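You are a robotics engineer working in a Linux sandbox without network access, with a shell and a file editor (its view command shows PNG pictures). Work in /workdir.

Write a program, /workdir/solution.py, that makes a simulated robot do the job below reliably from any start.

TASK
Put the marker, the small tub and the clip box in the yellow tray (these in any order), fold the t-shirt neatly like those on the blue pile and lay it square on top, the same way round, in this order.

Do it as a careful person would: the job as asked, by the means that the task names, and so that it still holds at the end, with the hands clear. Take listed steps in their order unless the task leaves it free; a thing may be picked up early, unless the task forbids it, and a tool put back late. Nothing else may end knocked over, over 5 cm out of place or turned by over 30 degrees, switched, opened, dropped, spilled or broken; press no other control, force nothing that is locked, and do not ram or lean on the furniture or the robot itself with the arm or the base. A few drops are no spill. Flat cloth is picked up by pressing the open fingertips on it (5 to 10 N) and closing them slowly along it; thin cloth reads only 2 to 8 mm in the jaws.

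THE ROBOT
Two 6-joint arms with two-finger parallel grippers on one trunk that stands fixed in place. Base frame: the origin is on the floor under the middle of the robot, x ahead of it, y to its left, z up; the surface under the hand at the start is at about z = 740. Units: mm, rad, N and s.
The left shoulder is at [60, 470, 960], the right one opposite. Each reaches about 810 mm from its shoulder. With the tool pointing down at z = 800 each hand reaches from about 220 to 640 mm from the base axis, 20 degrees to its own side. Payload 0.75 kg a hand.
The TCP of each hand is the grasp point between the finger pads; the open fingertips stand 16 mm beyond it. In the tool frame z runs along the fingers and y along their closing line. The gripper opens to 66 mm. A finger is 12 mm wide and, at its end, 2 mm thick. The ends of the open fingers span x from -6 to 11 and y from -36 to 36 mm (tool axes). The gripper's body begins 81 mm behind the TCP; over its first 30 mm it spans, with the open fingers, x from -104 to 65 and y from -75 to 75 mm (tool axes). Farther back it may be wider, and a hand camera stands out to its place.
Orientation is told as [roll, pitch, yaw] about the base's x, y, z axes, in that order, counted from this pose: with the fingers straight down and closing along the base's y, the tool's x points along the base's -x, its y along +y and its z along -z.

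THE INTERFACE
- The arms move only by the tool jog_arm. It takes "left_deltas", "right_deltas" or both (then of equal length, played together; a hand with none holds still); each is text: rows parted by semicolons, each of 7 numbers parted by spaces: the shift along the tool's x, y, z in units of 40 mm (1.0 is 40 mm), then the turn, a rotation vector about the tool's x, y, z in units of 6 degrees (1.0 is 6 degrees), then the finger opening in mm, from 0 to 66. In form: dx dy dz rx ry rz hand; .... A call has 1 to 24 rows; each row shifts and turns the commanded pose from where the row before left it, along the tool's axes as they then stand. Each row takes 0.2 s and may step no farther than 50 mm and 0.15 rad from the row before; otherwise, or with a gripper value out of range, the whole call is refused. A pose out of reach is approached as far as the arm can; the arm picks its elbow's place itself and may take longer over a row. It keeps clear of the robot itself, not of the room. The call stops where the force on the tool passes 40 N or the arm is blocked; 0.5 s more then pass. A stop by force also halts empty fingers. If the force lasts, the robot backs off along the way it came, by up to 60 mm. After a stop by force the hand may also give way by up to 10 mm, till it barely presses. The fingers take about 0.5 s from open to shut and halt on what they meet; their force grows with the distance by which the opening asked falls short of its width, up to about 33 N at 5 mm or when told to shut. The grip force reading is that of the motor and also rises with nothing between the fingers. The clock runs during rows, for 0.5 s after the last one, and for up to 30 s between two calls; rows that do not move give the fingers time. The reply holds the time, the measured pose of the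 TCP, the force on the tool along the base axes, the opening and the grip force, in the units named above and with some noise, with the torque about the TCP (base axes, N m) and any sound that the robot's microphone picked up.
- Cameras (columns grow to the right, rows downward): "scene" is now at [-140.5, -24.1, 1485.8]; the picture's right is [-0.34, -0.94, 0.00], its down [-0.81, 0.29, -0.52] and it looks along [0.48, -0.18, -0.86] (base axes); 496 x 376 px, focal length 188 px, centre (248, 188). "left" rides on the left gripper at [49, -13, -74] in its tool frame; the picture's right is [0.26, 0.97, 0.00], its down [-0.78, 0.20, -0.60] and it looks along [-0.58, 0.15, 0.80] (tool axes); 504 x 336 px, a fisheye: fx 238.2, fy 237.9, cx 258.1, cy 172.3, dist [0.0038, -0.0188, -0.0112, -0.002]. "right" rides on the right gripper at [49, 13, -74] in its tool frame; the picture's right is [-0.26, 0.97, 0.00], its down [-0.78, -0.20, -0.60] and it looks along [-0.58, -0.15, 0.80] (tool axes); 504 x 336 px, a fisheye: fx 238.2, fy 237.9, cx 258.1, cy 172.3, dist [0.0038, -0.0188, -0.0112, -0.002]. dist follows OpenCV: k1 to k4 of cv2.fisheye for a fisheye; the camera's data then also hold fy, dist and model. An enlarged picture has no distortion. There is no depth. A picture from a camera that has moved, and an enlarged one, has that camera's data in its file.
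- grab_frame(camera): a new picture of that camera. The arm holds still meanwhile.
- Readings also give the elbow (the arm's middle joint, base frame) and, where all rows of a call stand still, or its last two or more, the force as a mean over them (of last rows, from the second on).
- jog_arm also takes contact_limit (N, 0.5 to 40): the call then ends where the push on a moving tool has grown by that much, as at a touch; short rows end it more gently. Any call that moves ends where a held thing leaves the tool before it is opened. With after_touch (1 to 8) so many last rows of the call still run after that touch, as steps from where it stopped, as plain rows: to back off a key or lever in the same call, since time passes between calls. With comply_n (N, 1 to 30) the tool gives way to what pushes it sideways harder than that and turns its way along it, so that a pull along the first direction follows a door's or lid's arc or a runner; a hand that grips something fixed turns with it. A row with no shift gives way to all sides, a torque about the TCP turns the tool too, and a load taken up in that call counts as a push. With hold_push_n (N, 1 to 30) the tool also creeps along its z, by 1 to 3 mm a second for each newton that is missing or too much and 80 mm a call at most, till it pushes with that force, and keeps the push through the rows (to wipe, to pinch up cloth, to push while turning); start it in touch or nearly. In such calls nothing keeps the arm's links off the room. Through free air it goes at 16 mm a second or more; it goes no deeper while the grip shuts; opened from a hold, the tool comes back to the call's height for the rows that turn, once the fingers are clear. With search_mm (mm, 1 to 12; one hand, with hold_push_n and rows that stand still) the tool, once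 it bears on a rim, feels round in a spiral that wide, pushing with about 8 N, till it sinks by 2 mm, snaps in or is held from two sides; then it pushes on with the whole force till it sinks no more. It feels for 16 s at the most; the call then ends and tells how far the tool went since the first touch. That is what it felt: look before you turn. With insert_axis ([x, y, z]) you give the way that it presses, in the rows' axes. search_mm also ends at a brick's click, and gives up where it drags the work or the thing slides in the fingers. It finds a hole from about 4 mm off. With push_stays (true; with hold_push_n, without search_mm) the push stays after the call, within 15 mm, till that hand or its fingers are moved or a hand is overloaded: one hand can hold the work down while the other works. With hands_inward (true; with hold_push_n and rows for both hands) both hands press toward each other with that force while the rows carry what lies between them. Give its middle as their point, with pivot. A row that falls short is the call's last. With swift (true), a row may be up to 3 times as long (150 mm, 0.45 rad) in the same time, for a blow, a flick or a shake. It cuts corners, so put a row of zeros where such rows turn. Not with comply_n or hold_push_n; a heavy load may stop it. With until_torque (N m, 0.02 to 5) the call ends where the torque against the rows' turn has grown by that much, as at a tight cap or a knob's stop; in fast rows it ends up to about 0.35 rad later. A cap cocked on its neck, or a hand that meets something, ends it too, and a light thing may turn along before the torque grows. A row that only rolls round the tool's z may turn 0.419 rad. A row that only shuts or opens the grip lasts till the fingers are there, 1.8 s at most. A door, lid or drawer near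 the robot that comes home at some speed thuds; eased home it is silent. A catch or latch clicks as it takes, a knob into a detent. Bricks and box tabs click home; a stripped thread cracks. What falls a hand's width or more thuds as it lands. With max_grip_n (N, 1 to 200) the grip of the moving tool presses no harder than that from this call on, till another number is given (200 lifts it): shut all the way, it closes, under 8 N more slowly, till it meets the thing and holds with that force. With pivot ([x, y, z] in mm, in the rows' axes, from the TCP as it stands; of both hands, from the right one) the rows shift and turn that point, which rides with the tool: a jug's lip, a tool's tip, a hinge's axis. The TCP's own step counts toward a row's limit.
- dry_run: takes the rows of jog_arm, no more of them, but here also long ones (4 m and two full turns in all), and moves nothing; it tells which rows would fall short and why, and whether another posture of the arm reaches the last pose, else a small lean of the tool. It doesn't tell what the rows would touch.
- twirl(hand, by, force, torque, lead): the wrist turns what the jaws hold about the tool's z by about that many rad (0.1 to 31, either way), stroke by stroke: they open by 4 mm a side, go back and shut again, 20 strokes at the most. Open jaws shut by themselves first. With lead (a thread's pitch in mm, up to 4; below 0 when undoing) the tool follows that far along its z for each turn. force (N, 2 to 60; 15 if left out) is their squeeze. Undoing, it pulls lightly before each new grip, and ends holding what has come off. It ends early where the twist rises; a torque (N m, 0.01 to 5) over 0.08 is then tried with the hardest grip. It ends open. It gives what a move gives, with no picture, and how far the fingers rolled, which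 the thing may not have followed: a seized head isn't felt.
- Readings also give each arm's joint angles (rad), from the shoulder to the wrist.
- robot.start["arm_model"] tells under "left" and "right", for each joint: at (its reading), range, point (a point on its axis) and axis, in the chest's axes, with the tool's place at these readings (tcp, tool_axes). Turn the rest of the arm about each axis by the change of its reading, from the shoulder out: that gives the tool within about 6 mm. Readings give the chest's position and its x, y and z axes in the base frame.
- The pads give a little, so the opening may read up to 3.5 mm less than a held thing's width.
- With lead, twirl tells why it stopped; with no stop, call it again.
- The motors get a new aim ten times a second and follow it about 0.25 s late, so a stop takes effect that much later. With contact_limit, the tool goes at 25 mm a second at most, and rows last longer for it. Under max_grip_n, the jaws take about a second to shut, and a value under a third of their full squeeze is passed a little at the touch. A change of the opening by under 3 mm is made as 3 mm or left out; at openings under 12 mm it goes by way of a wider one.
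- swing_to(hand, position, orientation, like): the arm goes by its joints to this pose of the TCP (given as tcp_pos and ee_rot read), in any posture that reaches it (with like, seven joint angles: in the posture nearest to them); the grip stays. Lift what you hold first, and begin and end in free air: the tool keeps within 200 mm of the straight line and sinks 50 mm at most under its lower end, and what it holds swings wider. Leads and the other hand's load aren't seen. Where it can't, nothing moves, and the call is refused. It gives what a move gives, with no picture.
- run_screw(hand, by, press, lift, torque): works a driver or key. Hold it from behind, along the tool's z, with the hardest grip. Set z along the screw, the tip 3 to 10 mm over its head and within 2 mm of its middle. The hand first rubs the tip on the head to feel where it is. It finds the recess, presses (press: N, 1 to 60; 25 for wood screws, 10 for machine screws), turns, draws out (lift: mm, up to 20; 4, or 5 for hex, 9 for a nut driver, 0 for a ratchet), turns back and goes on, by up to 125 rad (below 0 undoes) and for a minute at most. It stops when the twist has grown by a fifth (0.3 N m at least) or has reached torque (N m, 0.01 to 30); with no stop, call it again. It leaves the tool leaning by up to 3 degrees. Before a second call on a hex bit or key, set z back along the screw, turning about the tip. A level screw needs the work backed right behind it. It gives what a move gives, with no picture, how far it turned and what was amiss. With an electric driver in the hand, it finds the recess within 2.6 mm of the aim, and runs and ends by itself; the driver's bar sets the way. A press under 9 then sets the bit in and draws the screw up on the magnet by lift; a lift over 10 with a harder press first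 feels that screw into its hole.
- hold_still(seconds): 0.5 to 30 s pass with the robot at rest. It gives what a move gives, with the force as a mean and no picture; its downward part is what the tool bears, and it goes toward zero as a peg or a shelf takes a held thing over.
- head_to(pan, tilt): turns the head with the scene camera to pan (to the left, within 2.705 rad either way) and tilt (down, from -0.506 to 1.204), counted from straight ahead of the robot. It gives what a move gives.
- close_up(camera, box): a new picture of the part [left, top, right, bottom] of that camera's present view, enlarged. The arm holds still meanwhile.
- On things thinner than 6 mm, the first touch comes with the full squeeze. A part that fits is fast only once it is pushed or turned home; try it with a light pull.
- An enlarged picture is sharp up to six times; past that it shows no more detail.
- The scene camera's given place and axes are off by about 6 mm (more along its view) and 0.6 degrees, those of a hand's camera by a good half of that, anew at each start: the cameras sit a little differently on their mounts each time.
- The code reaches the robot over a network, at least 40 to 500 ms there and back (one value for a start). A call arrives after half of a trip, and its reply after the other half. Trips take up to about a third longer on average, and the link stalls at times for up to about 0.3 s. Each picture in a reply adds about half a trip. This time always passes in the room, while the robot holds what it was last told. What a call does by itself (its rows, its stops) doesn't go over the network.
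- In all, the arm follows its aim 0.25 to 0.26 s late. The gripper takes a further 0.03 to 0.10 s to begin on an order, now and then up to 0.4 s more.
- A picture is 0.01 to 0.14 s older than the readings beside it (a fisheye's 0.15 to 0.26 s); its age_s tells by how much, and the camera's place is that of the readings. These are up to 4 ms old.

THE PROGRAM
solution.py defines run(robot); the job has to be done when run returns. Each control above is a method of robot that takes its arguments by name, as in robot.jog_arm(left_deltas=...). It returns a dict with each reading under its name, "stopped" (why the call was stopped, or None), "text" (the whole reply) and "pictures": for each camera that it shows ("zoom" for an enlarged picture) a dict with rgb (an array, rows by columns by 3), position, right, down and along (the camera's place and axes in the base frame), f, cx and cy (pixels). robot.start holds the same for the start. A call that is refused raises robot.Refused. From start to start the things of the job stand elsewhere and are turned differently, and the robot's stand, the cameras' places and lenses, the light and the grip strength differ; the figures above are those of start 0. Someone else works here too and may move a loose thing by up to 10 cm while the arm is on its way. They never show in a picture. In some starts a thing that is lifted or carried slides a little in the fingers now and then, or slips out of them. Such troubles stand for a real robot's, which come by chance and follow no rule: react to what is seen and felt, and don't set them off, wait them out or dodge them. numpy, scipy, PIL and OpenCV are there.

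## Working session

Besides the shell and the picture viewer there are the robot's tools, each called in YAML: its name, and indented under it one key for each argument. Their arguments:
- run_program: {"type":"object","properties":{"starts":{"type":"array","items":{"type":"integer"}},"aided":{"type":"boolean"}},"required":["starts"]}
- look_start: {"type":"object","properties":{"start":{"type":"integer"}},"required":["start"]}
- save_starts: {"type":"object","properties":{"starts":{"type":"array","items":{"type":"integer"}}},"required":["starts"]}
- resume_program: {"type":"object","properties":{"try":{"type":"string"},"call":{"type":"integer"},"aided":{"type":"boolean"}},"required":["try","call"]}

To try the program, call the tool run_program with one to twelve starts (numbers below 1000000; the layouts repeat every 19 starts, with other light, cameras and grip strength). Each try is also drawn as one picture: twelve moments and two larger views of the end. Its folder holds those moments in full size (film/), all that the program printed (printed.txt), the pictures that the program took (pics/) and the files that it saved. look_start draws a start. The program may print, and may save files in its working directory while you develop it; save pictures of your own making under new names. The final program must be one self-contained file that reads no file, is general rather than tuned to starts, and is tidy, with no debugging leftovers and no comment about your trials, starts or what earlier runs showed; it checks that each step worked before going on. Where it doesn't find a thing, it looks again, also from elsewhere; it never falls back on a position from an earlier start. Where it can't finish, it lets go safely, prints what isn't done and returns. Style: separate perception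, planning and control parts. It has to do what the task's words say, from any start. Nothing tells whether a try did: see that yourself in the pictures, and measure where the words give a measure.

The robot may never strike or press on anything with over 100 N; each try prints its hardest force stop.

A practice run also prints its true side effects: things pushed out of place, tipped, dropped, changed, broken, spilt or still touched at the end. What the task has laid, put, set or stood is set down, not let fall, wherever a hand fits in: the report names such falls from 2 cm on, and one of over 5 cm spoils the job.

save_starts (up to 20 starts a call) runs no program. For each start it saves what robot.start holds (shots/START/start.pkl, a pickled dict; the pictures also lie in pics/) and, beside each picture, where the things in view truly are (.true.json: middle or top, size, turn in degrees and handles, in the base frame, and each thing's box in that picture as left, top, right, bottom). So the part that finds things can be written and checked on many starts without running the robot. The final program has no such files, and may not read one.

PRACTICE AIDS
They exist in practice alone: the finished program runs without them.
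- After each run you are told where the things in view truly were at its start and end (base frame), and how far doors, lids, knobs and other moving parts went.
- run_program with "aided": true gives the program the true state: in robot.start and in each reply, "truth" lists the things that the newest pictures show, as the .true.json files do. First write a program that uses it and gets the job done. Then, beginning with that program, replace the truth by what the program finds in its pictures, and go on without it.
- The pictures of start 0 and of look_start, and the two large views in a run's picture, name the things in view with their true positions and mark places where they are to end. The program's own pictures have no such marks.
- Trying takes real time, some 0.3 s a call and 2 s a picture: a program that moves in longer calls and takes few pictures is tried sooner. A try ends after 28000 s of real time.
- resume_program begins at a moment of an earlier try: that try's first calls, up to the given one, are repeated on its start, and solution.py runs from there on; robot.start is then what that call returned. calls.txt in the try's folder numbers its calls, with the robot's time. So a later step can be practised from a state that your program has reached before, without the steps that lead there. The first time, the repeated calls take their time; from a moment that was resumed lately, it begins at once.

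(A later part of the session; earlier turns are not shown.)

```bash
cd /workdir && cat p/e_steps.py
```

```text
# ---------------------------------------------------------------- control: the tray and the small things

class Tidying:
    """Fills the tray, and slides it out of the shirt's way and back."""

    def __init__(self, body):
        self.body = body
        self.home = None

    def find(self, kind, near=(520, 180), radius=450):
        """Looks with the scene camera, then with the hands out of its way, then with the left hand's camera."""
        body = self.body
        frame = locate(kind, body.look(near, radius))
        if frame:
            return frame
        body.shift([LEFT], vec(0, 0, max(TABLE + 150 - body.tip(LEFT)[2], 0)))
        body.park(aside=[LEFT])
        for xy in ((480, 200), (700, 380), (650, -50)):
            frame = frame or locate(kind, body.look(xy, 400))
        for xy in ((420, 250), (600, 300), (600, 100), (420, 50)):
            if not frame:
                body.move({LEFT: [(at(xy, 260), -30, UPRIGHT)]}, speed=400)
                frame = locate(kind, body.look_from(LEFT))
        if not frame:
            raise Failure(f'the {kind.name} is not to be seen')
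        return frame

    def hover(self, item, frame, others):
        """Follows the thing from above until it has lain still for two looks; gives the grasp."""
        body, still = self.body, 0
        grasp = plan_grasp(item, frame, others)
        body.travel({LEFT: [grasp.above(160)]}, 450, opening=item.opening)
        for _ in range(8):
            if not still:
                body.move({LEFT: [grasp.above(90)]})
            body.fingers([LEFT])
            seen = locate(item.kind, body.look_from(LEFT)) or self.find(item.kind)
            still = still + 1 if seen.near(frame, 4 if still else 12, 180 if item.kind is TUB else 8, 180) else 0
            if not still:
                grasp = plan_grasp(item, seen, others)
            else:
                grasp = replace(grasp, xy=grasp.xy + seen.origin - frame.origin)
            frame = seen
            if still == 2:
                break
        return grasp

    def holds(self, item):
        return abs(self.body.width(LEFT) - item.width) < 7

    def lower(self, grasp, over, height, speed):
        """Sets the hand right at the first height and lowers it to the second.  Tells whether nothing stopped it."""
        body = self.body
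        body.move({LEFT: [grasp.above(over)]}, speed=150)
        body.settle([LEFT])
        if not body.move({LEFT: [grasp.above(height)]}, speed=speed):
            return False
        tip, axes = body.pose(LEFT)
        if tip[2] - TABLE - abs(axes[2, 1]) * body.width(LEFT) / 2 > height + 3:
            body.settle([LEFT], tries=1)
        return True

    def put_in(self, item, frame, others):
        """One try; whether it worked shows at the next look."""
        body = self.body
        grasp = self.hover(item, frame, others)
        if self.lower(grasp, item.kind.heights[1] + 22, item.height, 100):
            body.fingers([LEFT], 0, rows=1, max_grip_n=15)
        height = body.tip(LEFT)[2] - TABLE
        if self.holds(item) and body.move({LEFT: [grasp.above(height + 80)]}, speed=150):
            goal = grasp
            with suppress(Failure):
                goal = plan_set_down(item, grasp, self.find(TRAY))
            if self.holds(item) and body.move({LEFT: [goal.above(height + 75)]}, speed=200) and self.holds(item):
                self.lower(goal, height + 42, height + TRAY_FLOOR - 2, 60)
        self.release()

    def release(self):
        body = self.body
        body.fingers([LEFT], min(body.width(LEFT) + 14, OPEN))
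        arm = body.arms[LEFT]
        body.move({LEFT: [(arm.tip - 25 * arm.axes[:, 2],), (at(arm.tip - 25 * arm.axes[:, 2], 140),)]})
        body.park()

    def fill(self):
        for rounds_left in range(7, -1, -1):
            camera = self.body.look((520, 180), 450)
            places = {kind: locate(kind, camera) or self.find(kind) for kind in (TRAY, TUB, BOX, MARKER)}
            outside = [item for item in ITEMS if not lies_in(places[TRAY], item.kind, places[item.kind])]
            if not outside:
                return
            if rounds_left:
                frame = places.pop(outside[0].kind)
                self.put_in(outside[0], frame, places.items())
        raise Failure(f'the {outside[0].kind.name} could not be put in the tray')

    def slide(self, goal):
        """Takes the tray by its left wall and slides it to the goal."""
        body = self.body
        for tries_left in range(4, -1, -1):
            tray = self.find(TRAY, self.find(TRAY).origin, 250)
            if tray.near(goal, 12, 5, 180):
                return
            if not tries_left:
                raise Failure('the tray does not go to its place')
            yaw = wrap(tray.angle - 45, 180) + 45
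            wall = Frame(tray.origin, yaw).moved(TRAY_HANDLE)
            body.travel({LEFT: [(at(wall.origin, 130), yaw, UPRIGHT)]}, 400, opening=36)
            body.move({LEFT: [(at(wall.origin, 55),)]})
            body.fingers([LEFT])
            handle = wall.place((wall_offset(body.look_from(LEFT), wall) - 2, 0))
            body.move({LEFT: [(at(handle, 50),)]})
            body.settle([LEFT])
            if body.move({LEFT: [(at(handle, 12),)]}, speed=100):
                body.fingers([LEFT], 0, rows=1, max_grip_n=200)
                if 1 < body.width(LEFT) < 7:
                    body.move({LEFT: [(at(goal.place(TRAY_HANDLE), 14), goal.angle)]}, speed=120)
                    body.settle([LEFT], within=5, tries=1)
            self.release()

    def clear_away(self):
        self.home = self.find(TRAY)
        self.slide(TRAY_ASIDE)

    def put_back(self):
        if not self.home:
            return
        way = np.linspace(TRAY_ASIDE.origin, self.home.origin, 30)
        if is_blue(TABLE_MAP.view([self.body.look((520, 180), 450)]))[tuple(TABLE_MAP.cell(way).T[::-1].astype(int))].sum() > 2:
            raise Failure('the t-shirt lies in its way')
        self.slide(self.home)


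# ---------------------------------------------------------------- control: the pile

class Pile:
    """Keeps track of the pile by the print on top of it, draws it between the hands and pushes it back."""

    def __init__(self, body):
        self.body = body
        self.home = self.frame = None
        self.print_height, self.from_print = PILE_HEIGHT - 5, ((0, PILE_LENGTH / 2), 0.0)

    def prints(self, cameras):
        return find_prints(TABLE_MAP, TABLE_MAP.view(cameras, TABLE + self.print_height))

    def candidates(self, cameras):
        frames = [frame.moved(*self.from_print) for frame in self.prints(cameras)]
        return [frame for frame in frames if abs(wrap(frame.angle)) < 60]

    def find(self, near=None):
        """The pile's frame, with its origin in the middle."""
        body = self.body
        body.park(aside=[RIGHT] if near is None or near[1] < -400 else [])
        found = [] if near is None else self.candidates([body.look(near, 320)])
        if not found:
            body.park(aside=HANDS)
            found = self.candidates(body.survey())
        if not found:
            raise Failure('the pile is not to be seen')
        self.frame = min(found, key=lambda frame: frame.origin[1])
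        self.home = self.home or self.frame
        return self.frame

    def covered_by(self, shirt, height):
        """From now on the pile is known by the print of the shirt that lies on it."""
        self.print_height, self.from_print = height, (shirt.local(self.frame.origin), self.frame.angle - shirt.angle)

    def footprint(self, margin):
        return np.all(abs(self.frame.local(TABLE_MAP.xy)) < vec(PILE_HALF, PILE_LENGTH / 2) + margin, -1)

    def fetch(self):
        self.find(self.frame.origin)
        for tries in range(5):
            if self.frame.near(PILE_BETWEEN, *((15, 4) if tries < 2 else (25, 8))):
                return
            if tries < 4:
                both = self.frame.near(PILE_BETWEEN, 70, 45)
                grips = {LEFT: (90, 110), RIGHT: (-60, -70)} if both else {RIGHT: (106, 45)}
                self.body.drag(*plan_drawing(self.frame, PILE_BETWEEN, grips), PILE_HEIGHT, 12)
                self.find(PILE_BETWEEN.origin)
        raise Failure('the pile does not come between the hands')

    def push(self, hand, path):
        body = self.body

        def pose(frame, back, height):
            return at(frame.place((back, 0)), height), frame.angle - 90, -28 * frame.axes[0]

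        askew = max(abs(tool_pose(hand, *pose(frame, 0, 12))[2, 1]) for frame in path)
        body.travel({hand: [pose(path[0], 50, 180)]}, 450, opening=OPEN if askew < 0.08 else 14)
        body.move({hand: [pose(path[0], 42, 45)]})
        body.settle([hand], within=4)
        if body.move({hand: [pose(path[0], 40, 9)]}, speed=100):
            body.settle([hand], tries=1)
            body.move({hand: [pose(frame, 0, 7) for frame in path]}, speed=110)
        arm = body.arms[hand]
        body.move({hand: [(arm.tip + vec(*path[-1].axes[0] * 30, 8),), (arm.tip + vec(*path[-1].axes[0] * 45, 180),)]})

    def put_back(self):
        if not self.home:
            return
        self.find(self.frame.origin)
        for _ in range(6):
            way = self.frame.local(self.home.origin)
            if way[0] > -15 or norm(way) < 25:
                break
            hand = LEFT if self.frame.origin[1] > -215 else RIGHT
            path, end = plan_push(self.frame, self.home, self.frame.origin[1] + 270 if hand == LEFT else 1000)
            self.push(hand, path)
            self.find(end.origin)
        if not self.frame.near(self.home, 40, 22):
            raise Failure('the pile is not back in its place')


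# ---------------------------------------------------------------- control: the shirt

class Folding:
    """Shakes the shirt out, folds it across and lays it on the pile."""

    def __init__(self, body, pile):
        self.body, self.pile = body, pile

    def see(self, height, angle=None):
        """The cloth, and the shirt's frame if it lies face up with its collar toward about that angle."""
        body = self.body
        body.park()
        rgb = TABLE_MAP.view([body.look((500, y), 420) for y in (-300, 250)], TABLE + height)
        cloth = Cloth(TABLE_MAP, rgb, self.pile.footprint(25))
        for shirt in find_prints(TABLE_MAP, rgb) if angle else []:
            if abs(wrap(shirt.angle - angle)) < 35:
                return cloth, Frame(shirt.origin, angle + wrap(shirt.angle - angle))
        return cloth, None

    def pinch(self, holds, enough, onward=None, clear=28, push=10):
        """Pinches the cloth up at the holds.  A hand that gets less than enough between its fingers tries again,
        by onward farther on.  Gives the holds as they were taken."""
        body, holds, hands = self.body, dict(holds), list(holds)
        body.approach(holds, 110)
        for tries_left, push in ((2, push), (1, 12), (0, 12)):
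            body.above({hand: holds[hand] for hand in hands}, clear)
            body.settle(hands)
            body.above({hand: holds[hand] for hand in hands}, 2, speed=100)
            pressing = dict(hold_push_n=push, insert_axis=body.down(hands))
            for _ in range(3):
                before = {hand: body.tip(hand)[2] for hand in hands}
                body.fingers(hands, rows=3, **pressing)
                if all(body.state[hand + '_force'][2] > 0.6 * push or before[hand] - body.tip(hand)[2] < 1.5 for hand in hands):
                    break
            body.fingers(hands, 0, max_grip_n=200, **pressing)
            hands = [hand for hand in hands if body.width(hand) < enough[hand]]
            if not hands or not tries_left:
                break
            body.fingers(hands, 64)
            body.shift(hands, vec(0, 0, clear), speed=80)
            body.resync(hands)
            for hand in hands:
                holds[hand] = replace(holds[hand], xy=holds[hand].xy + (onward or {}).get(hand, 0))
        body.shift(HANDS, vec(0, 0, LIFT), speed=80)
        body.resync(HANDS)
        self.check_hold()
        return holds

    def check_hold(self):
        if min(self.body.width(hand) for hand in HANDS) < 1.2:
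            raise Mishap('the t-shirt is not in both hands')

    def carry(self, paths, speed, exact=True):
        done = self.body.travel(paths, speed, exact=exact)
        self.check_hold()
        if not done:
            raise Mishap('the hands were stopped with the t-shirt')

    def let_go(self, opening, away=(0, 0)):
        """Draws the fingers out of the cloth lengthwise, so that they do not scoop it up."""
        body = self.body
        body.fingers(HANDS, opening)
        clear = {hand: arm.tip - 45 * arm.axes[:, 2] + vec(*away, 15) for hand, arm in body.arms.items()}
        body.move({hand: [(tip,), (tip + vec(*away, 85),)] for hand, tip in clear.items()}, speed=200)

    def put_down(self):
        """Draws whatever the hands still hold onto the table and lays it down there."""
        body = self.body
        for hand in HANDS:
            if body.width(hand) < 1.2:
                body.fingers([hand], 40)
                body.shift([hand], vec(0, 0, max(TABLE + 200 - body.tip(hand)[2], 0)))
        holding = [hand for hand in HANDS if body.arms[hand].opening == 0]
        if len(holding) == 1:
            body.park(hands=set(HANDS) - set(holding))
            side = SIDE[holding[0]]
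            body.move({holding[0]: [(at((450, 150 * side), 660), 0, UPRIGHT), (at((620, 200 * side), 420),),
                                    (at((560, 300 * side), 200),)]})
        if holding:
            middle = np.mean([body.tip(hand) for hand in holding], 0)
            body.shift(holding, vec(np.clip(middle[0], 450, 560) - middle[0], 0, 0))
            floor = 90 if self.pile.frame and self.pile.frame.origin[1] > -450 else 50
            body.shift(holding, vec(0, 0, TABLE + floor - min(body.tip(hand)[2] for hand in holding)), speed=150)
            body.fingers(holding, 40)
            body.shift(holding, vec(0, 0, 140))

    def shake_out(self):
        holds = self.pinch(plan_shaking_holds(self.see(4)[0]), {LEFT: 1.5, RIGHT: 1.5}, clear=35)
        for paths, speed in zip(plan_shaking(holds), (320, 240, 240)):
            self.carry(paths, speed, exact=False)
        self.let_go(40, (-8, 0))

    def smooth(self):
        """Draws the wrinkles out of the open shirt; gives its frame."""
        for tries_left in (2, 1, 0):
            cloth, shirt = self.see(4, 100)
            if not shirt:
                break
            hem = cloth.lower_edge(shirt)
            shorter_side = min(SMOOTHING_LINES, key=hem)
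            lack = SHIRT_LENGTH - hem(shorter_side)
            if -25 < lack < (SMOOTH if tries_left else 70):
                return shirt
            if not tries_left or not 0 < lack < 130:
                break
            self.body.drag(*plan_smoothing(shirt, hem, shorter_side), 4, 8)
        raise Mishap('the t-shirt does not lie open and smooth')

    def fold_across(self, shirt):
        turn, draw = plan_cross_fold(shirt, self.pinch(plan_cross_holds(shirt), {LEFT: 2.8, RIGHT: 2.8}))
        self.carry(turn, 220)
        self.body.fingers(HANDS)
        self.carry(draw, 170)
        self.let_go(22)

    def see_folded(self):
        """The cloth and the frame of the cross-folded shirt."""
        cloth, shirt = self.see(8, 180)
        if not shirt or abs(cloth.lower_edge(shirt)(0) - PILE_LENGTH) > 50:
            raise Mishap('the t-shirt is not folded across')
        return cloth, shirt

    def unpleat(self):
        """Draws out a pleat in the shoulder that is to be lifted."""
        for _ in range(2):
            cloth, shirt = self.see_folded()
            droop = cloth.shoulder_droop(shirt)
            if droop < 4.5:
                return
            self.body.drag(*plan_unpleating(shirt, droop), 8, 8)

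    def lay_on_pile(self):
        body, pile = self.body, self.pile
        cloth, shirt = self.see_folded()
        fold = cloth.lower_edge(shirt)
        holds = self.pinch(plan_side_holds(shirt, fold), {LEFT: 2.6, RIGHT: 4.4}, {RIGHT: 18 * shirt.axes[1]}, push=12)
        self.carry(plan_laying(shirt, fold, holds, pile.frame)[0], 200)
        body.fingers(HANDS, rows=3)
        left, right = (body.tip(hand) for hand in HANDS)
        skew = hanging_skew(body.look(left - (0, 0, 170), 280), left, right)
        _, turn, *laying = plan_laying(shirt, fold, holds, pile.frame, skew)
        self.carry(turn, 200)
        body.fingers(HANDS, rows=3)
        for leg in laying:
            self.carry(leg, 155)
        self.let_go(22, 10 * pile.frame.axes[0])
        body.park()
        height = PILE_HEIGHT + 20
        rgb = TABLE_MAP.view([body.look(at(pile.frame.origin, height), 320)], TABLE + height)
        for laid in find_prints(TABLE_MAP, rgb):
            pile.covered_by(laid, height)
            if pile.frame.near(laid.moved((0, PILE_LENGTH / 2)), 30, 10):
                return
        raise Failure('the t-shirt does not lie square on the pile')

    def run(self):
        for tries_left in (2, 1, 0):
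            try:
                self.shake_out()
                self.fold_across(self.smooth())
                self.unpleat()
                break
            except Mishap:
                if not tries_left:
                    raise
                self.put_down()
        self.pile.fetch()
        self.lay_on_pile()


# ---------------------------------------------------------------- control: the job

def run(robot):
    body = Body(robot)
    tidying, pile = Tidying(body), Pile(body)
    folding = Folding(body, pile)

    def attempt(what, *steps):
        try:
            for step in steps:
                step()
            return True
        except (Failure, robot.Refused) as trouble:
            print(f'Not done: {what} ({trouble}).')
            with suppress(Failure, robot.Refused):
                folding.put_down()
                body.park()
            return False

    if attempt('the three things are not all in the tray, and the t-shirt is not folded', body.calibrate, tidying.fill):
        attempt('the t-shirt is not folded neatly on the pile', pile.find, tidying.clear_away, folding.run)
        attempt('the pile is not where it stood', pile.put_back)
        attempt('the filled tray is not where it stood', tidying.put_back, tidying.fill)
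```

```bash
cd /workdir && cat p/x_dbg.py p/x_var.py p/x_res.py p/x_try.py p/x_lay.py p/x_v.py mkres.py
```

```text
import time, pickle, os
IDS={0: [354.1, 222.8, 1072.1, 329.2, -130.4, 1048.8], 1: [305.0, 737.0, 983.3, 329.9, -128.7, 998.6], 2: [450.2, 300.6, 998.9, 283.9, -59.3, 1045.0], 3: [367.2, 200.7, 1031.5, 277.9, -83.5, 1074.4], 4: [417.5, 282.0, 1011.6, 330.4, -127.6, 1036.7], 5: [369.7, 194.3, 1008.8, 335.3, -113.4, 996.2], 6: [356.6, 218.8, 1002.2, 281.6, -70.2, 1080.9], 7: [385.3, 249.2, 1050.6, 282.7, -64.9, 1040.4], 8: [260.1, 128.5, 1080.5, 341.7, -92.0, 995.2], 9: [378.4, 177.3, 1003.9, 341.7, -93.5, 1040.7], 10: [356.9, 217.4, 1002.0, 279.7, -76.4, 1082.1], 11: [301.1, 187.9, 1089.4, 337.8, -105.3, 1031.4], 12: [359.2, 214.0, 1019.8, 341.0, -95.0, 1002.4], 13: [307.2, 177.3, 1090.3, 282.4, -65.7, 1086.2], 14: [358.5, 216.1, 993.2, 344.2, -82.5, 996.6], 15: [362.2, 208.7, 1004.9, 335.0, -114.7, 1001.7], 16: [406.9, 212.5, 993.4, 343.2, -87.0, 1009.6], 17: [354.7, 221.9, 1019.4, 278.6, -80.2, 1084.8], 18: [300.9, 744.0, 1068.7, 333.3, -119.1, 985.3]}
import builtins
_LOG=open('log.txt','w'); _T0=time.time(); _N=[0]
np.set_printoptions(precision=1,suppress=True,linewidth=200)
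def log(*a): builtins.print(*a,file=_LOG,flush=True)
def start_id(robot):
    v=np.array(robot.start['left_tcp_pos']+robot.start['right_tcp_pos'])
    return min(IDS,key=lambda i:np.linalg.norm(v-IDS[i]))
_send=Body.send
def _logged(s,rows,**o):
    ok=_send(s,rows,**o); r=s.state
    ex=[l for l in r['text'].split('\n') if 'reach' in l or 'sound' in l or 'heard' in l]
    log(f"  #{s.robot.n} t={r['t']:.1f} r={time.time()-_T0:.0f} n={len(next(iter(rows.values())))}",{k:v for k,v in o.items()},*[f"{h[0].upper()}{s.tip(h).round()} e{(s.tip(h)-s.arms[h].tip).round()} a{spin_of(s.pose(h)[1]@s.arms[h].axes.T).round()} F{np.round(r[h+'_force'])} w{s.width(h)}" for h in rows],r['stopped'] or '',*ex)
    return ok
Body.send=_logged
class Spy:
    def __init__(s,r): s.r=r; s.truth=r.start.get('truth'); s.n=0
    def __getattr__(s,k):
        f=getattr(s.r,k)
        if k in('start','Refused'): return f
        def g(**kw):
            s.n+=1; o=f(**kw)
            if k in('grab_frame','close_up'): s.truth=o.get('truth')
            return o
        return g
_init=Body.__init__
Body.__init__=lambda s,r:_init(s,Spy(r))
def truth(b,name,key='centre'):
    for t in b.robot.truth or []:
        if t['name']==name and key in t: return t
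def save(name,obj):
    _N[0]+=1; fn=f'm{_N[0]:02d}_{name}'
    if isinstance(obj,np.ndarray): cv2.imwrite(fn+'.png',obj[:,:,::-1])
    else: pickle.dump(obj,open(fn+'.pkl','wb'))
def note(b,name):
    log('##',name,'call',b.robot.n,'t',b.state['t'],'real',round(time.time()-_T0))
def show(x):
    if isinstance(x,Frame): return f'F({x.origin[0]:.0f},{x.origin[1]:.0f};{x.angle:.1f})'
    if isinstance(x,(tuple,list)): return '('+', '.join(map(show,x))+')'
    if isinstance(x,dict): return '{'+', '.join(f'{k}:{show(v)}' for k,v in x.items())+'}'
    if isinstance(x,(Kind,)): return x.name
    if isinstance(x,Item): return x.kind.name
    if isinstance(x,float): return f'{x:.1f}'
    if isinstance(x,np.poly1d): return f'{x(0):.1f} {x(-150):.0f} {x(150):.0f}'
    if isinstance(x,Hold): return f'H({x.xy[0]:.0f},{x.xy[1]:.0f};{x.yaw:.0f};{x.tilt.round()})'
    return str(x)[:90]
def trace(cls,name,after=None,args=True):
    f=getattr(cls,name)
    def g(s,*a,**k):
        b=getattr(s,'body',s); note(b,f'{cls.__name__}.{name} '+(show(a) if args else ''))
        try: o=f(s,*a,**k)
        except Exception as e:
            log('!!',cls.__name__,name,repr(e)); raise
        log('=>',name,show(o))
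        if after: after(s,b,o,*a)
        return o
    setattr(cls,name,g)
_look=Body.look; LOOKS=[]
def _keep(s,c,r):
    cam=_look(s,c,r); LOOKS.append(dict(cam=cam.__dict__,truth=s.robot.truth)); return cam
Body.look=_keep
def piles(b):
    P=sorted([t for t in b.robot.truth or [] if t['name'].startswith('folded')],key=lambda t:-t['centre'][2])
    log('PILE',[(t['centre'],t['yaw']+90) for t in P])
def _seen(s,b,o,*a):
    save('see',LOOKS[-2:]); 
    if DRAW: save('top',WIDE.view([as_cam(l) for l in LOOKS[-2:]],TABLE+a[0]))
def as_cam(l):
    c=object.__new__(Camera); c.__dict__.update(l['cam']); return c
WIDE=Map((170,940),(-640,560),1.5); DRAW=True
def _piled(s,b,o,*a): piles(b); save('pile',LOOKS[-1])
trace(Body,'calibrate',lambda s,b,o:save('cal',(b.calibration.scene,b.calibration.arm,b.calibration.mount)))
for n in 'find hover fill slide'.split(): trace(Tidying,n)
trace(Tidying,'put_in',args=False)
trace(Pile,'find',_piled); trace(Body,'drag')
for n in 'push put_back'.split(): trace(Pile,n)
trace(Folding,'see',_seen)
for n in 'pinch shake_out smooth fold_across see_folded unpleat put_down lay_on_pile'.split(): trace(Folding,n)
_covered=Pile.covered_by
def _cov(s,shirt,h):
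    save('final',LOOKS[-1]); log('LAID',show(shirt),'print in pile frame',s.frame.local(shirt.origin)+vec(0,186),round(shirt.angle-s.frame.angle,1)); _covered(s,shirt,h)
Pile.covered_by=_cov
_hs=hanging_skew
def hanging_skew(c,l,r):
    o=_hs(c,l,r); save('mid',dict(LOOKS[-1],tips={LEFT:l,RIGHT:r})); log('SKEW',round(o,1),'dz',round(l[2]-r[2],1)); return o
_wo=wall_offset
def wall_offset(c,w):
    o=_wo(c,w); save('wall',dict(cam=c.__dict__,truth=None,wall=(w.origin,w.angle))); log('WALL',o); return o
_run=run
def run(robot):
    if 'variant' in globals(): variant(start_id(robot))
    _run(robot); log('END',round(time.time()-_T0))
_carry=Folding.carry
def carry(s,paths,speed,**k):
    _carry(s,paths,speed,**k)
    if speed==155: s.body.look(at(s.pile.frame.place((-40,100)),150),300); save('phang',LOOKS[-1]['cam']['rgb']); save('stage',dict(LOOKS[-1],pile=(s.pile.frame.origin,s.pile.frame.angle),tips={h:s.body.tip(h) for h in HANDS}))
Folding.carry=carry
def hands_shot(b,name):
    for h in HANDS:
        save(name+h,dict(cam=b.look_from(h).__dict__,truth=None,pose=b.pose(h),width=b.width(h)))
        b.look(b.tip(h),150); save(name+h+'z',dict(LOOKS[-1],pose=b.pose(h),width=b.width(h)))
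_lg=Folding.let_go
def let_go(s,*a):
    _lg(s,*a); hands_shot(s.body,'lg')
Folding.let_go=let_go
_sd=Cloth.shoulder_droop
def sd(s,sh):
    o=_sd(s,sh); log('DROOP',round(o,1)); return o
Cloth.shoulder_droop=sd
_le=Cloth.lower_edge
def le(s,sh):
    o=_le(s,sh); log('EDGE',show(o)); return o
Cloth.lower_edge=le
RESUME={156.3: ([-0.0499, -0.298, 0.783, 0.1408, -3.1208, -6.2562], {'left': [0.9472, 0.0922, -0.2209, -3.1197, -1.0893, 0.1885, -3.9741, 2.4316, 0.4728], 'right': [0.0182, 0.0075, 0.2167, -0.4139, -0.0234, -1.2098, 1.0409, 1.6704, 1.4211]}, {'left': [-0.0057, -0.3006, -0.2344, 1.8358, 0.7744, -8.7177], 'right': [0.2303, 0.0351, 0.0213, 1.3903, -2.3258, 2.9468]}, 0)}
_full=run
def run(robot):
    if robot.start['t']<1: return _full(robot)
    body=Body(robot); c=list(RESUME.values())[0]
    body.calibration.scene=np.array(c[0]); body.calibration.arm={h:np.array(v) for h,v in c[1].items()}; body.calibration.mount={h:np.array(v) for h,v in c[2].items()}
    for h in HANDS: body.adopt(h); body.arms[h].opening=40
    body.scene=Camera(robot.grab_frame(camera='scene')['pictures']['scene'])
    def shot(n):
        save(n+'h',body.look_from(RIGHT).rgb); save(n+'z',body.look(body.tip(RIGHT)-(0,0,40),200).rgb)
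        log(n,truth(body,'work t-shirt','own_corners'))
    hands_shot(body,'lg'); shot('a')
    body.fingers([RIGHT],66,rows=3); shot('b')
    body.fingers([RIGHT],8,rows=3); shot('c')
    body.fingers([RIGHT],56,rows=3); shot('d')
    body.shift([RIGHT],vec(0,0,60),speed=700); body.shift([RIGHT],vec(0,0,-60),speed=700); shot('e')
    body.move({RIGHT:[(body.arms[RIGHT].tip+(-80,0,0),None,UPRIGHT)]}); shot('f')
    body.move({RIGHT:[(body.arms[RIGHT].tip,70,UPRIGHT)]}); shot('g')
    body.move({RIGHT:[(body.arms[RIGHT].tip,-50,UPRIGHT)]}); shot('h')
    body.fingers([RIGHT],66,rows=15); shot('i')
def plan_var(shirt, fold, holds, pile, back, adjust):
    middle = np.mean([hold.xy for hold in holds.values()], 0)
    level, turn = shirt.local(middle)[1] - fold(0) / 2 - 14, (pile.angle - shirt.angle) % 360
    farthest = at(pile.place((-165, level + norm(holds[LEFT].xy - middle))), PILE_HEIGHT + DRAWING_HEIGHT)
    short = np.clip(1.5 * (norm(farthest - SHOULDER[LEFT]) - 802), 0, 50)
    def over_pile(*places):
        return [(pile.place((p[0], level+(p[2] if len(p)>2 else 0))), turn, PILE_HEIGHT + p[1]) for p in places]
    legs = carrying(
        holds, [(middle + (0, 30), 10, 250), ((430, 100), 0.3 * turn, 430), ((380, 40), 0.6 * turn, 445),
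                ((400, 10), 0.85 * turn, 470)] + over_pile((110, 470)),
        over_pile((-50, DRAWING_HEIGHT + 20 + short), (short - 185, DRAWING_HEIGHT + short)), *[over_pile(*b) for b in back], stretch=1.02)
    for leg in legs[1:]:
        for h in HANDS:
            leg[h]=[(tip+vec(*(np.array(adjust(h,pile.local(tip)[0],tip[2]-779,leg is legs[1])[:2])@pile.axes),adjust(h,pile.local(tip)[0],tip[2]-779,leg is legs[1])[2]),*t) for tip,*t in leg[h]]
    return legs
def base_adj(h,u,z,draw):
    if h==LEFT: return (np.interp(u,(-165,-110),(20,0)),0,0)
    return (0,0,0 if draw else np.interp(u,(15,53,90,121),(0,-3,-7,-11)))
def run(robot):
    body=Body(robot); c=RESUME[min(RESUME,key=lambda t:abs(t-robot.start['t']))]
    body.calibration.scene=np.array(c[0]); body.calibration.arm={h:np.array(v) for h,v in c[1].items()}; body.calibration.mount={h:np.array(v) for h,v in c[2].items()}
    sh,fo,pf=c[3]; shirt=Frame(sh[:2],sh[2]); fold=np.poly1d([(fo[1]-fo[0])/300,np.mean(fo)])
    pile=Pile(body); pile.frame=pile.home=Frame(pf[:2],pf[2]); F=Folding(body,pile)
    holds=plan_side_holds(shirt,fold)
    legs=plan_var(shirt,fold,holds,pile.frame,BACK,ADJ)
    body.scene=Camera(robot.grab_frame(camera='scene')['pictures']['scene'])
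    for h in HANDS:
        a=body.arms[h]; a.yaw=legs[0][h][-1][1]; body.adopt(h); a.opening=0
        a.tip,a.yaw,a.tilt=legs[0][h][-1]; a.axes=tool_axes(a.yaw,a.tilt); a.sent=body.command(h,a.tip,a.axes)
    body.resync(HANDS)
    def shot(): body.look(at(pile.frame.place((-40,100)),150),300); save('phang',LOOKS[-1]['cam']['rgb'])
    if 'PRE' in globals(): PRE(body,F,legs)
    for k,leg in enumerate(legs[1:]):
        F.carry(leg,155); shot()
    F.let_go(22,10*pile.frame.axes[0]); body.park()
    height = PILE_HEIGHT + 20
    rgb = TABLE_MAP.view([body.look(at(pile.frame.origin, height), 320)], TABLE + height)
    for laid in find_prints(TABLE_MAP, rgb): pile.covered_by(laid, height)
BACK=[[(-160,270),(-115,225)],[(-45,165)],[(30,105)],[(90,58),(121,32)]]
D=20
def ADJ(h,u,z,draw):
    a=np.array(base_adj(h,u,z,draw),float); s=SIDE[h]*D/2
    th=0 if draw else np.radians(np.interp(u,(-140,-45,30,121),(0,35,60,90)))
    return a+s*vec(np.sin(th),0,np.cos(th))
def PRE(body,F,legs):
    T=legs[0]; n=len(T[LEFT])
    ang=[heading(l[0]-r[0]) for l,r in zip(T[LEFT],T[RIGHT])]
    k=int(np.argmin(abs(wrap(np.array(ang)-95)))); log('k',k,n,np.round(ang))
    F.carry({h:p[k:-1][::-1] for h,p in T.items()},200); body.fingers(HANDS,rows=3)
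    def shot():
        mid=(body.tip(LEFT)+body.tip(RIGHT))/2
        body.look(mid-(0,0,170),330); save('mid',dict(LOOKS[-1],tips={h:body.tip(h) for h in HANDS}))
    shot()
    up=lambda h,p:(p[0]+(0,0,SIDE[h]*D/2),*p[1:])
    F.carry({h:[up(h,p[k])] for h,p in T.items()},100); body.fingers(HANDS,rows=3); shot()
    F.carry({h:[up(h,q) for q in p[k+1:]] for h,p in T.items()},200); body.fingers(HANDS,rows=3)
# mkres.py run:start:call:tag ...   -> p/x_res.py
import sys,pickle,glob,os
R={}
for a in sys.argv[1:]:
    run,st,call,tag=a.split(':'); d=f'runs/{run}_start{st}'
    t=[float(l.split()[1]) for l in open(d+'/calls.txt') if l.split()[0]==call][0]
    c=pickle.load(open((glob.glob(d+'/m01_cal.pkl') or glob.glob(f'cal/{st}.pkl'))[0],'rb'))
    R[t]=(c[0].round(4).tolist(),{h:v.round(4).tolist() for h,v in c[1].items()},{h:v.round(4).tolist() for h,v in c[2].items()},eval(tag))
    print(a,t)
open('p/x_res.py','w').write(f'RESUME={R}\n')
```

```bash
cd /workdir && cat tmp/rv2.py tmp/fin.py && python3 tmp/rv2.py 033:82 033:89 033:84 && ls runs/033_start82 | head -80
```

```text
# rv2.py run:start ... -> tmp/a.png : hang + stages + final
import sys; sys.path.insert(0,'.')
from meas import *
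rows=[]; W=340
gam=lambda im:np.clip(255*(im/255.)**0.65,0,255).astype(np.uint8)
for a in sys.argv[1:]:
    run,s=a.split(':'); d=f'runs/{run}_start{s}'
    c,T=cam(glob.glob(d+'/m*_final.pkl')[0])
    ims=[pickle.load(open(f,'rb'))['cam']['rgb'][:,:,::-1] for f in glob.glob(d+'/m*_mid.pkl')[:1]]+[cv2.imread(f) for f in sorted(glob.glob(d+'/m*_phang.png'))][-4:]+[c.rgb[:,:,::-1]]
    ims=[cv2.resize(gam(i[:, i.shape[1]//8:-i.shape[1]//8]),(W,W),interpolation=cv2.INTER_AREA) for i in ims]
    ims=[np.zeros((W,W,3),np.uint8)]*(6-len(ims))+ims
    r=np.hstack(ims); cv2.putText(r,a,(5,25),0,0.8,(0,255,255),2); rows.append(r)
cv2.imwrite('tmp/a.png',np.vstack(rows))
import sys; sys.path.insert(0,'.')
from meas import *
# fin.py RUN [starts]
run=sys.argv[1]
ds=sorted(glob.glob(f'runs/{run}*'),key=lambda d:int(re.findall(r'start(\d+)',d)[0]))
if len(sys.argv)>2: ds=[d for d in ds if re.findall(r'start(\d+)',d)[0] in sys.argv[2].split(',')]
ims=[];lab=[]
for d in ds:
    s=re.findall(r'start(\d+)',d)[0]
    f=glob.glob(d+'/m*_final.pkl')
    if not f: continue
    c,T=cam(f[-1]); P=[t for t in T if t['name'].startswith('folded')]
    t=[t for t in T if t['name']=='work t-shirt'][0]
    if P:
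        p=max(P,key=lambda t:t['centre'][2])
        if p['centre'][2]<760: print('only bottom')
    else:
        last=[x for x in sorted(glob.glob(d+'/m*_pile.pkl')) if x<f[-1]][-1]
        p=max([t for t in cam(last)[1] if t['name'].startswith('folded')],key=lambda t:t['centre'][2])
    fr=Frame(p['centre'][:2],p['yaw']+90); fr=Frame(fr.place((0,-186)),fr.angle)
    print(s,'top',t['top_z']-779,'corners',fr.local(t['corners']).round().tolist(),'own',fr.local(t['own_corners']).round().tolist())
    ims.append(box(framed(c,fr,792))); lab.append(s)
print(t)
cv2.imwrite('tmp/b.png',sheet(ims,4,lab))
calls.txt
film
film.png
log.txt
m01_cal.pkl
m02_pile.pkl
m03_wall.pkl
m04_see.pkl
m05_top.png
m06_lgleft.pkl
m07_lgleftz.pkl
m08_lgright.pkl
m09_lgrightz.pkl
m10_see.pkl
m11_top.png
m12_lgleft.pkl
m13_lgleftz.pkl
m14_lgright.pkl
m15_lgrightz.pkl
m16_see.pkl
m17_top.png
m18_pile.pkl
m19_pile.pkl
m20_see.pkl
m21_top.png
m22_mid.pkl
m23_phang.png
m24_stage.pkl
m25_phang.png
m26_stage.pkl
m27_phang.png
m28_stage.pkl
m29_phang.png
m30_stage.pkl
m31_lgleft.pkl
m32_lgleftz.pkl
m33_lgright.pkl
m34_lgrightz.pkl
m35_final.pkl
m36_pile.pkl
m37_pile.pkl
m38_pile.pkl
m39_pile.pkl
m40_pile.pkl
m41_wall.pkl
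pics
printed.txt
solution.py
```

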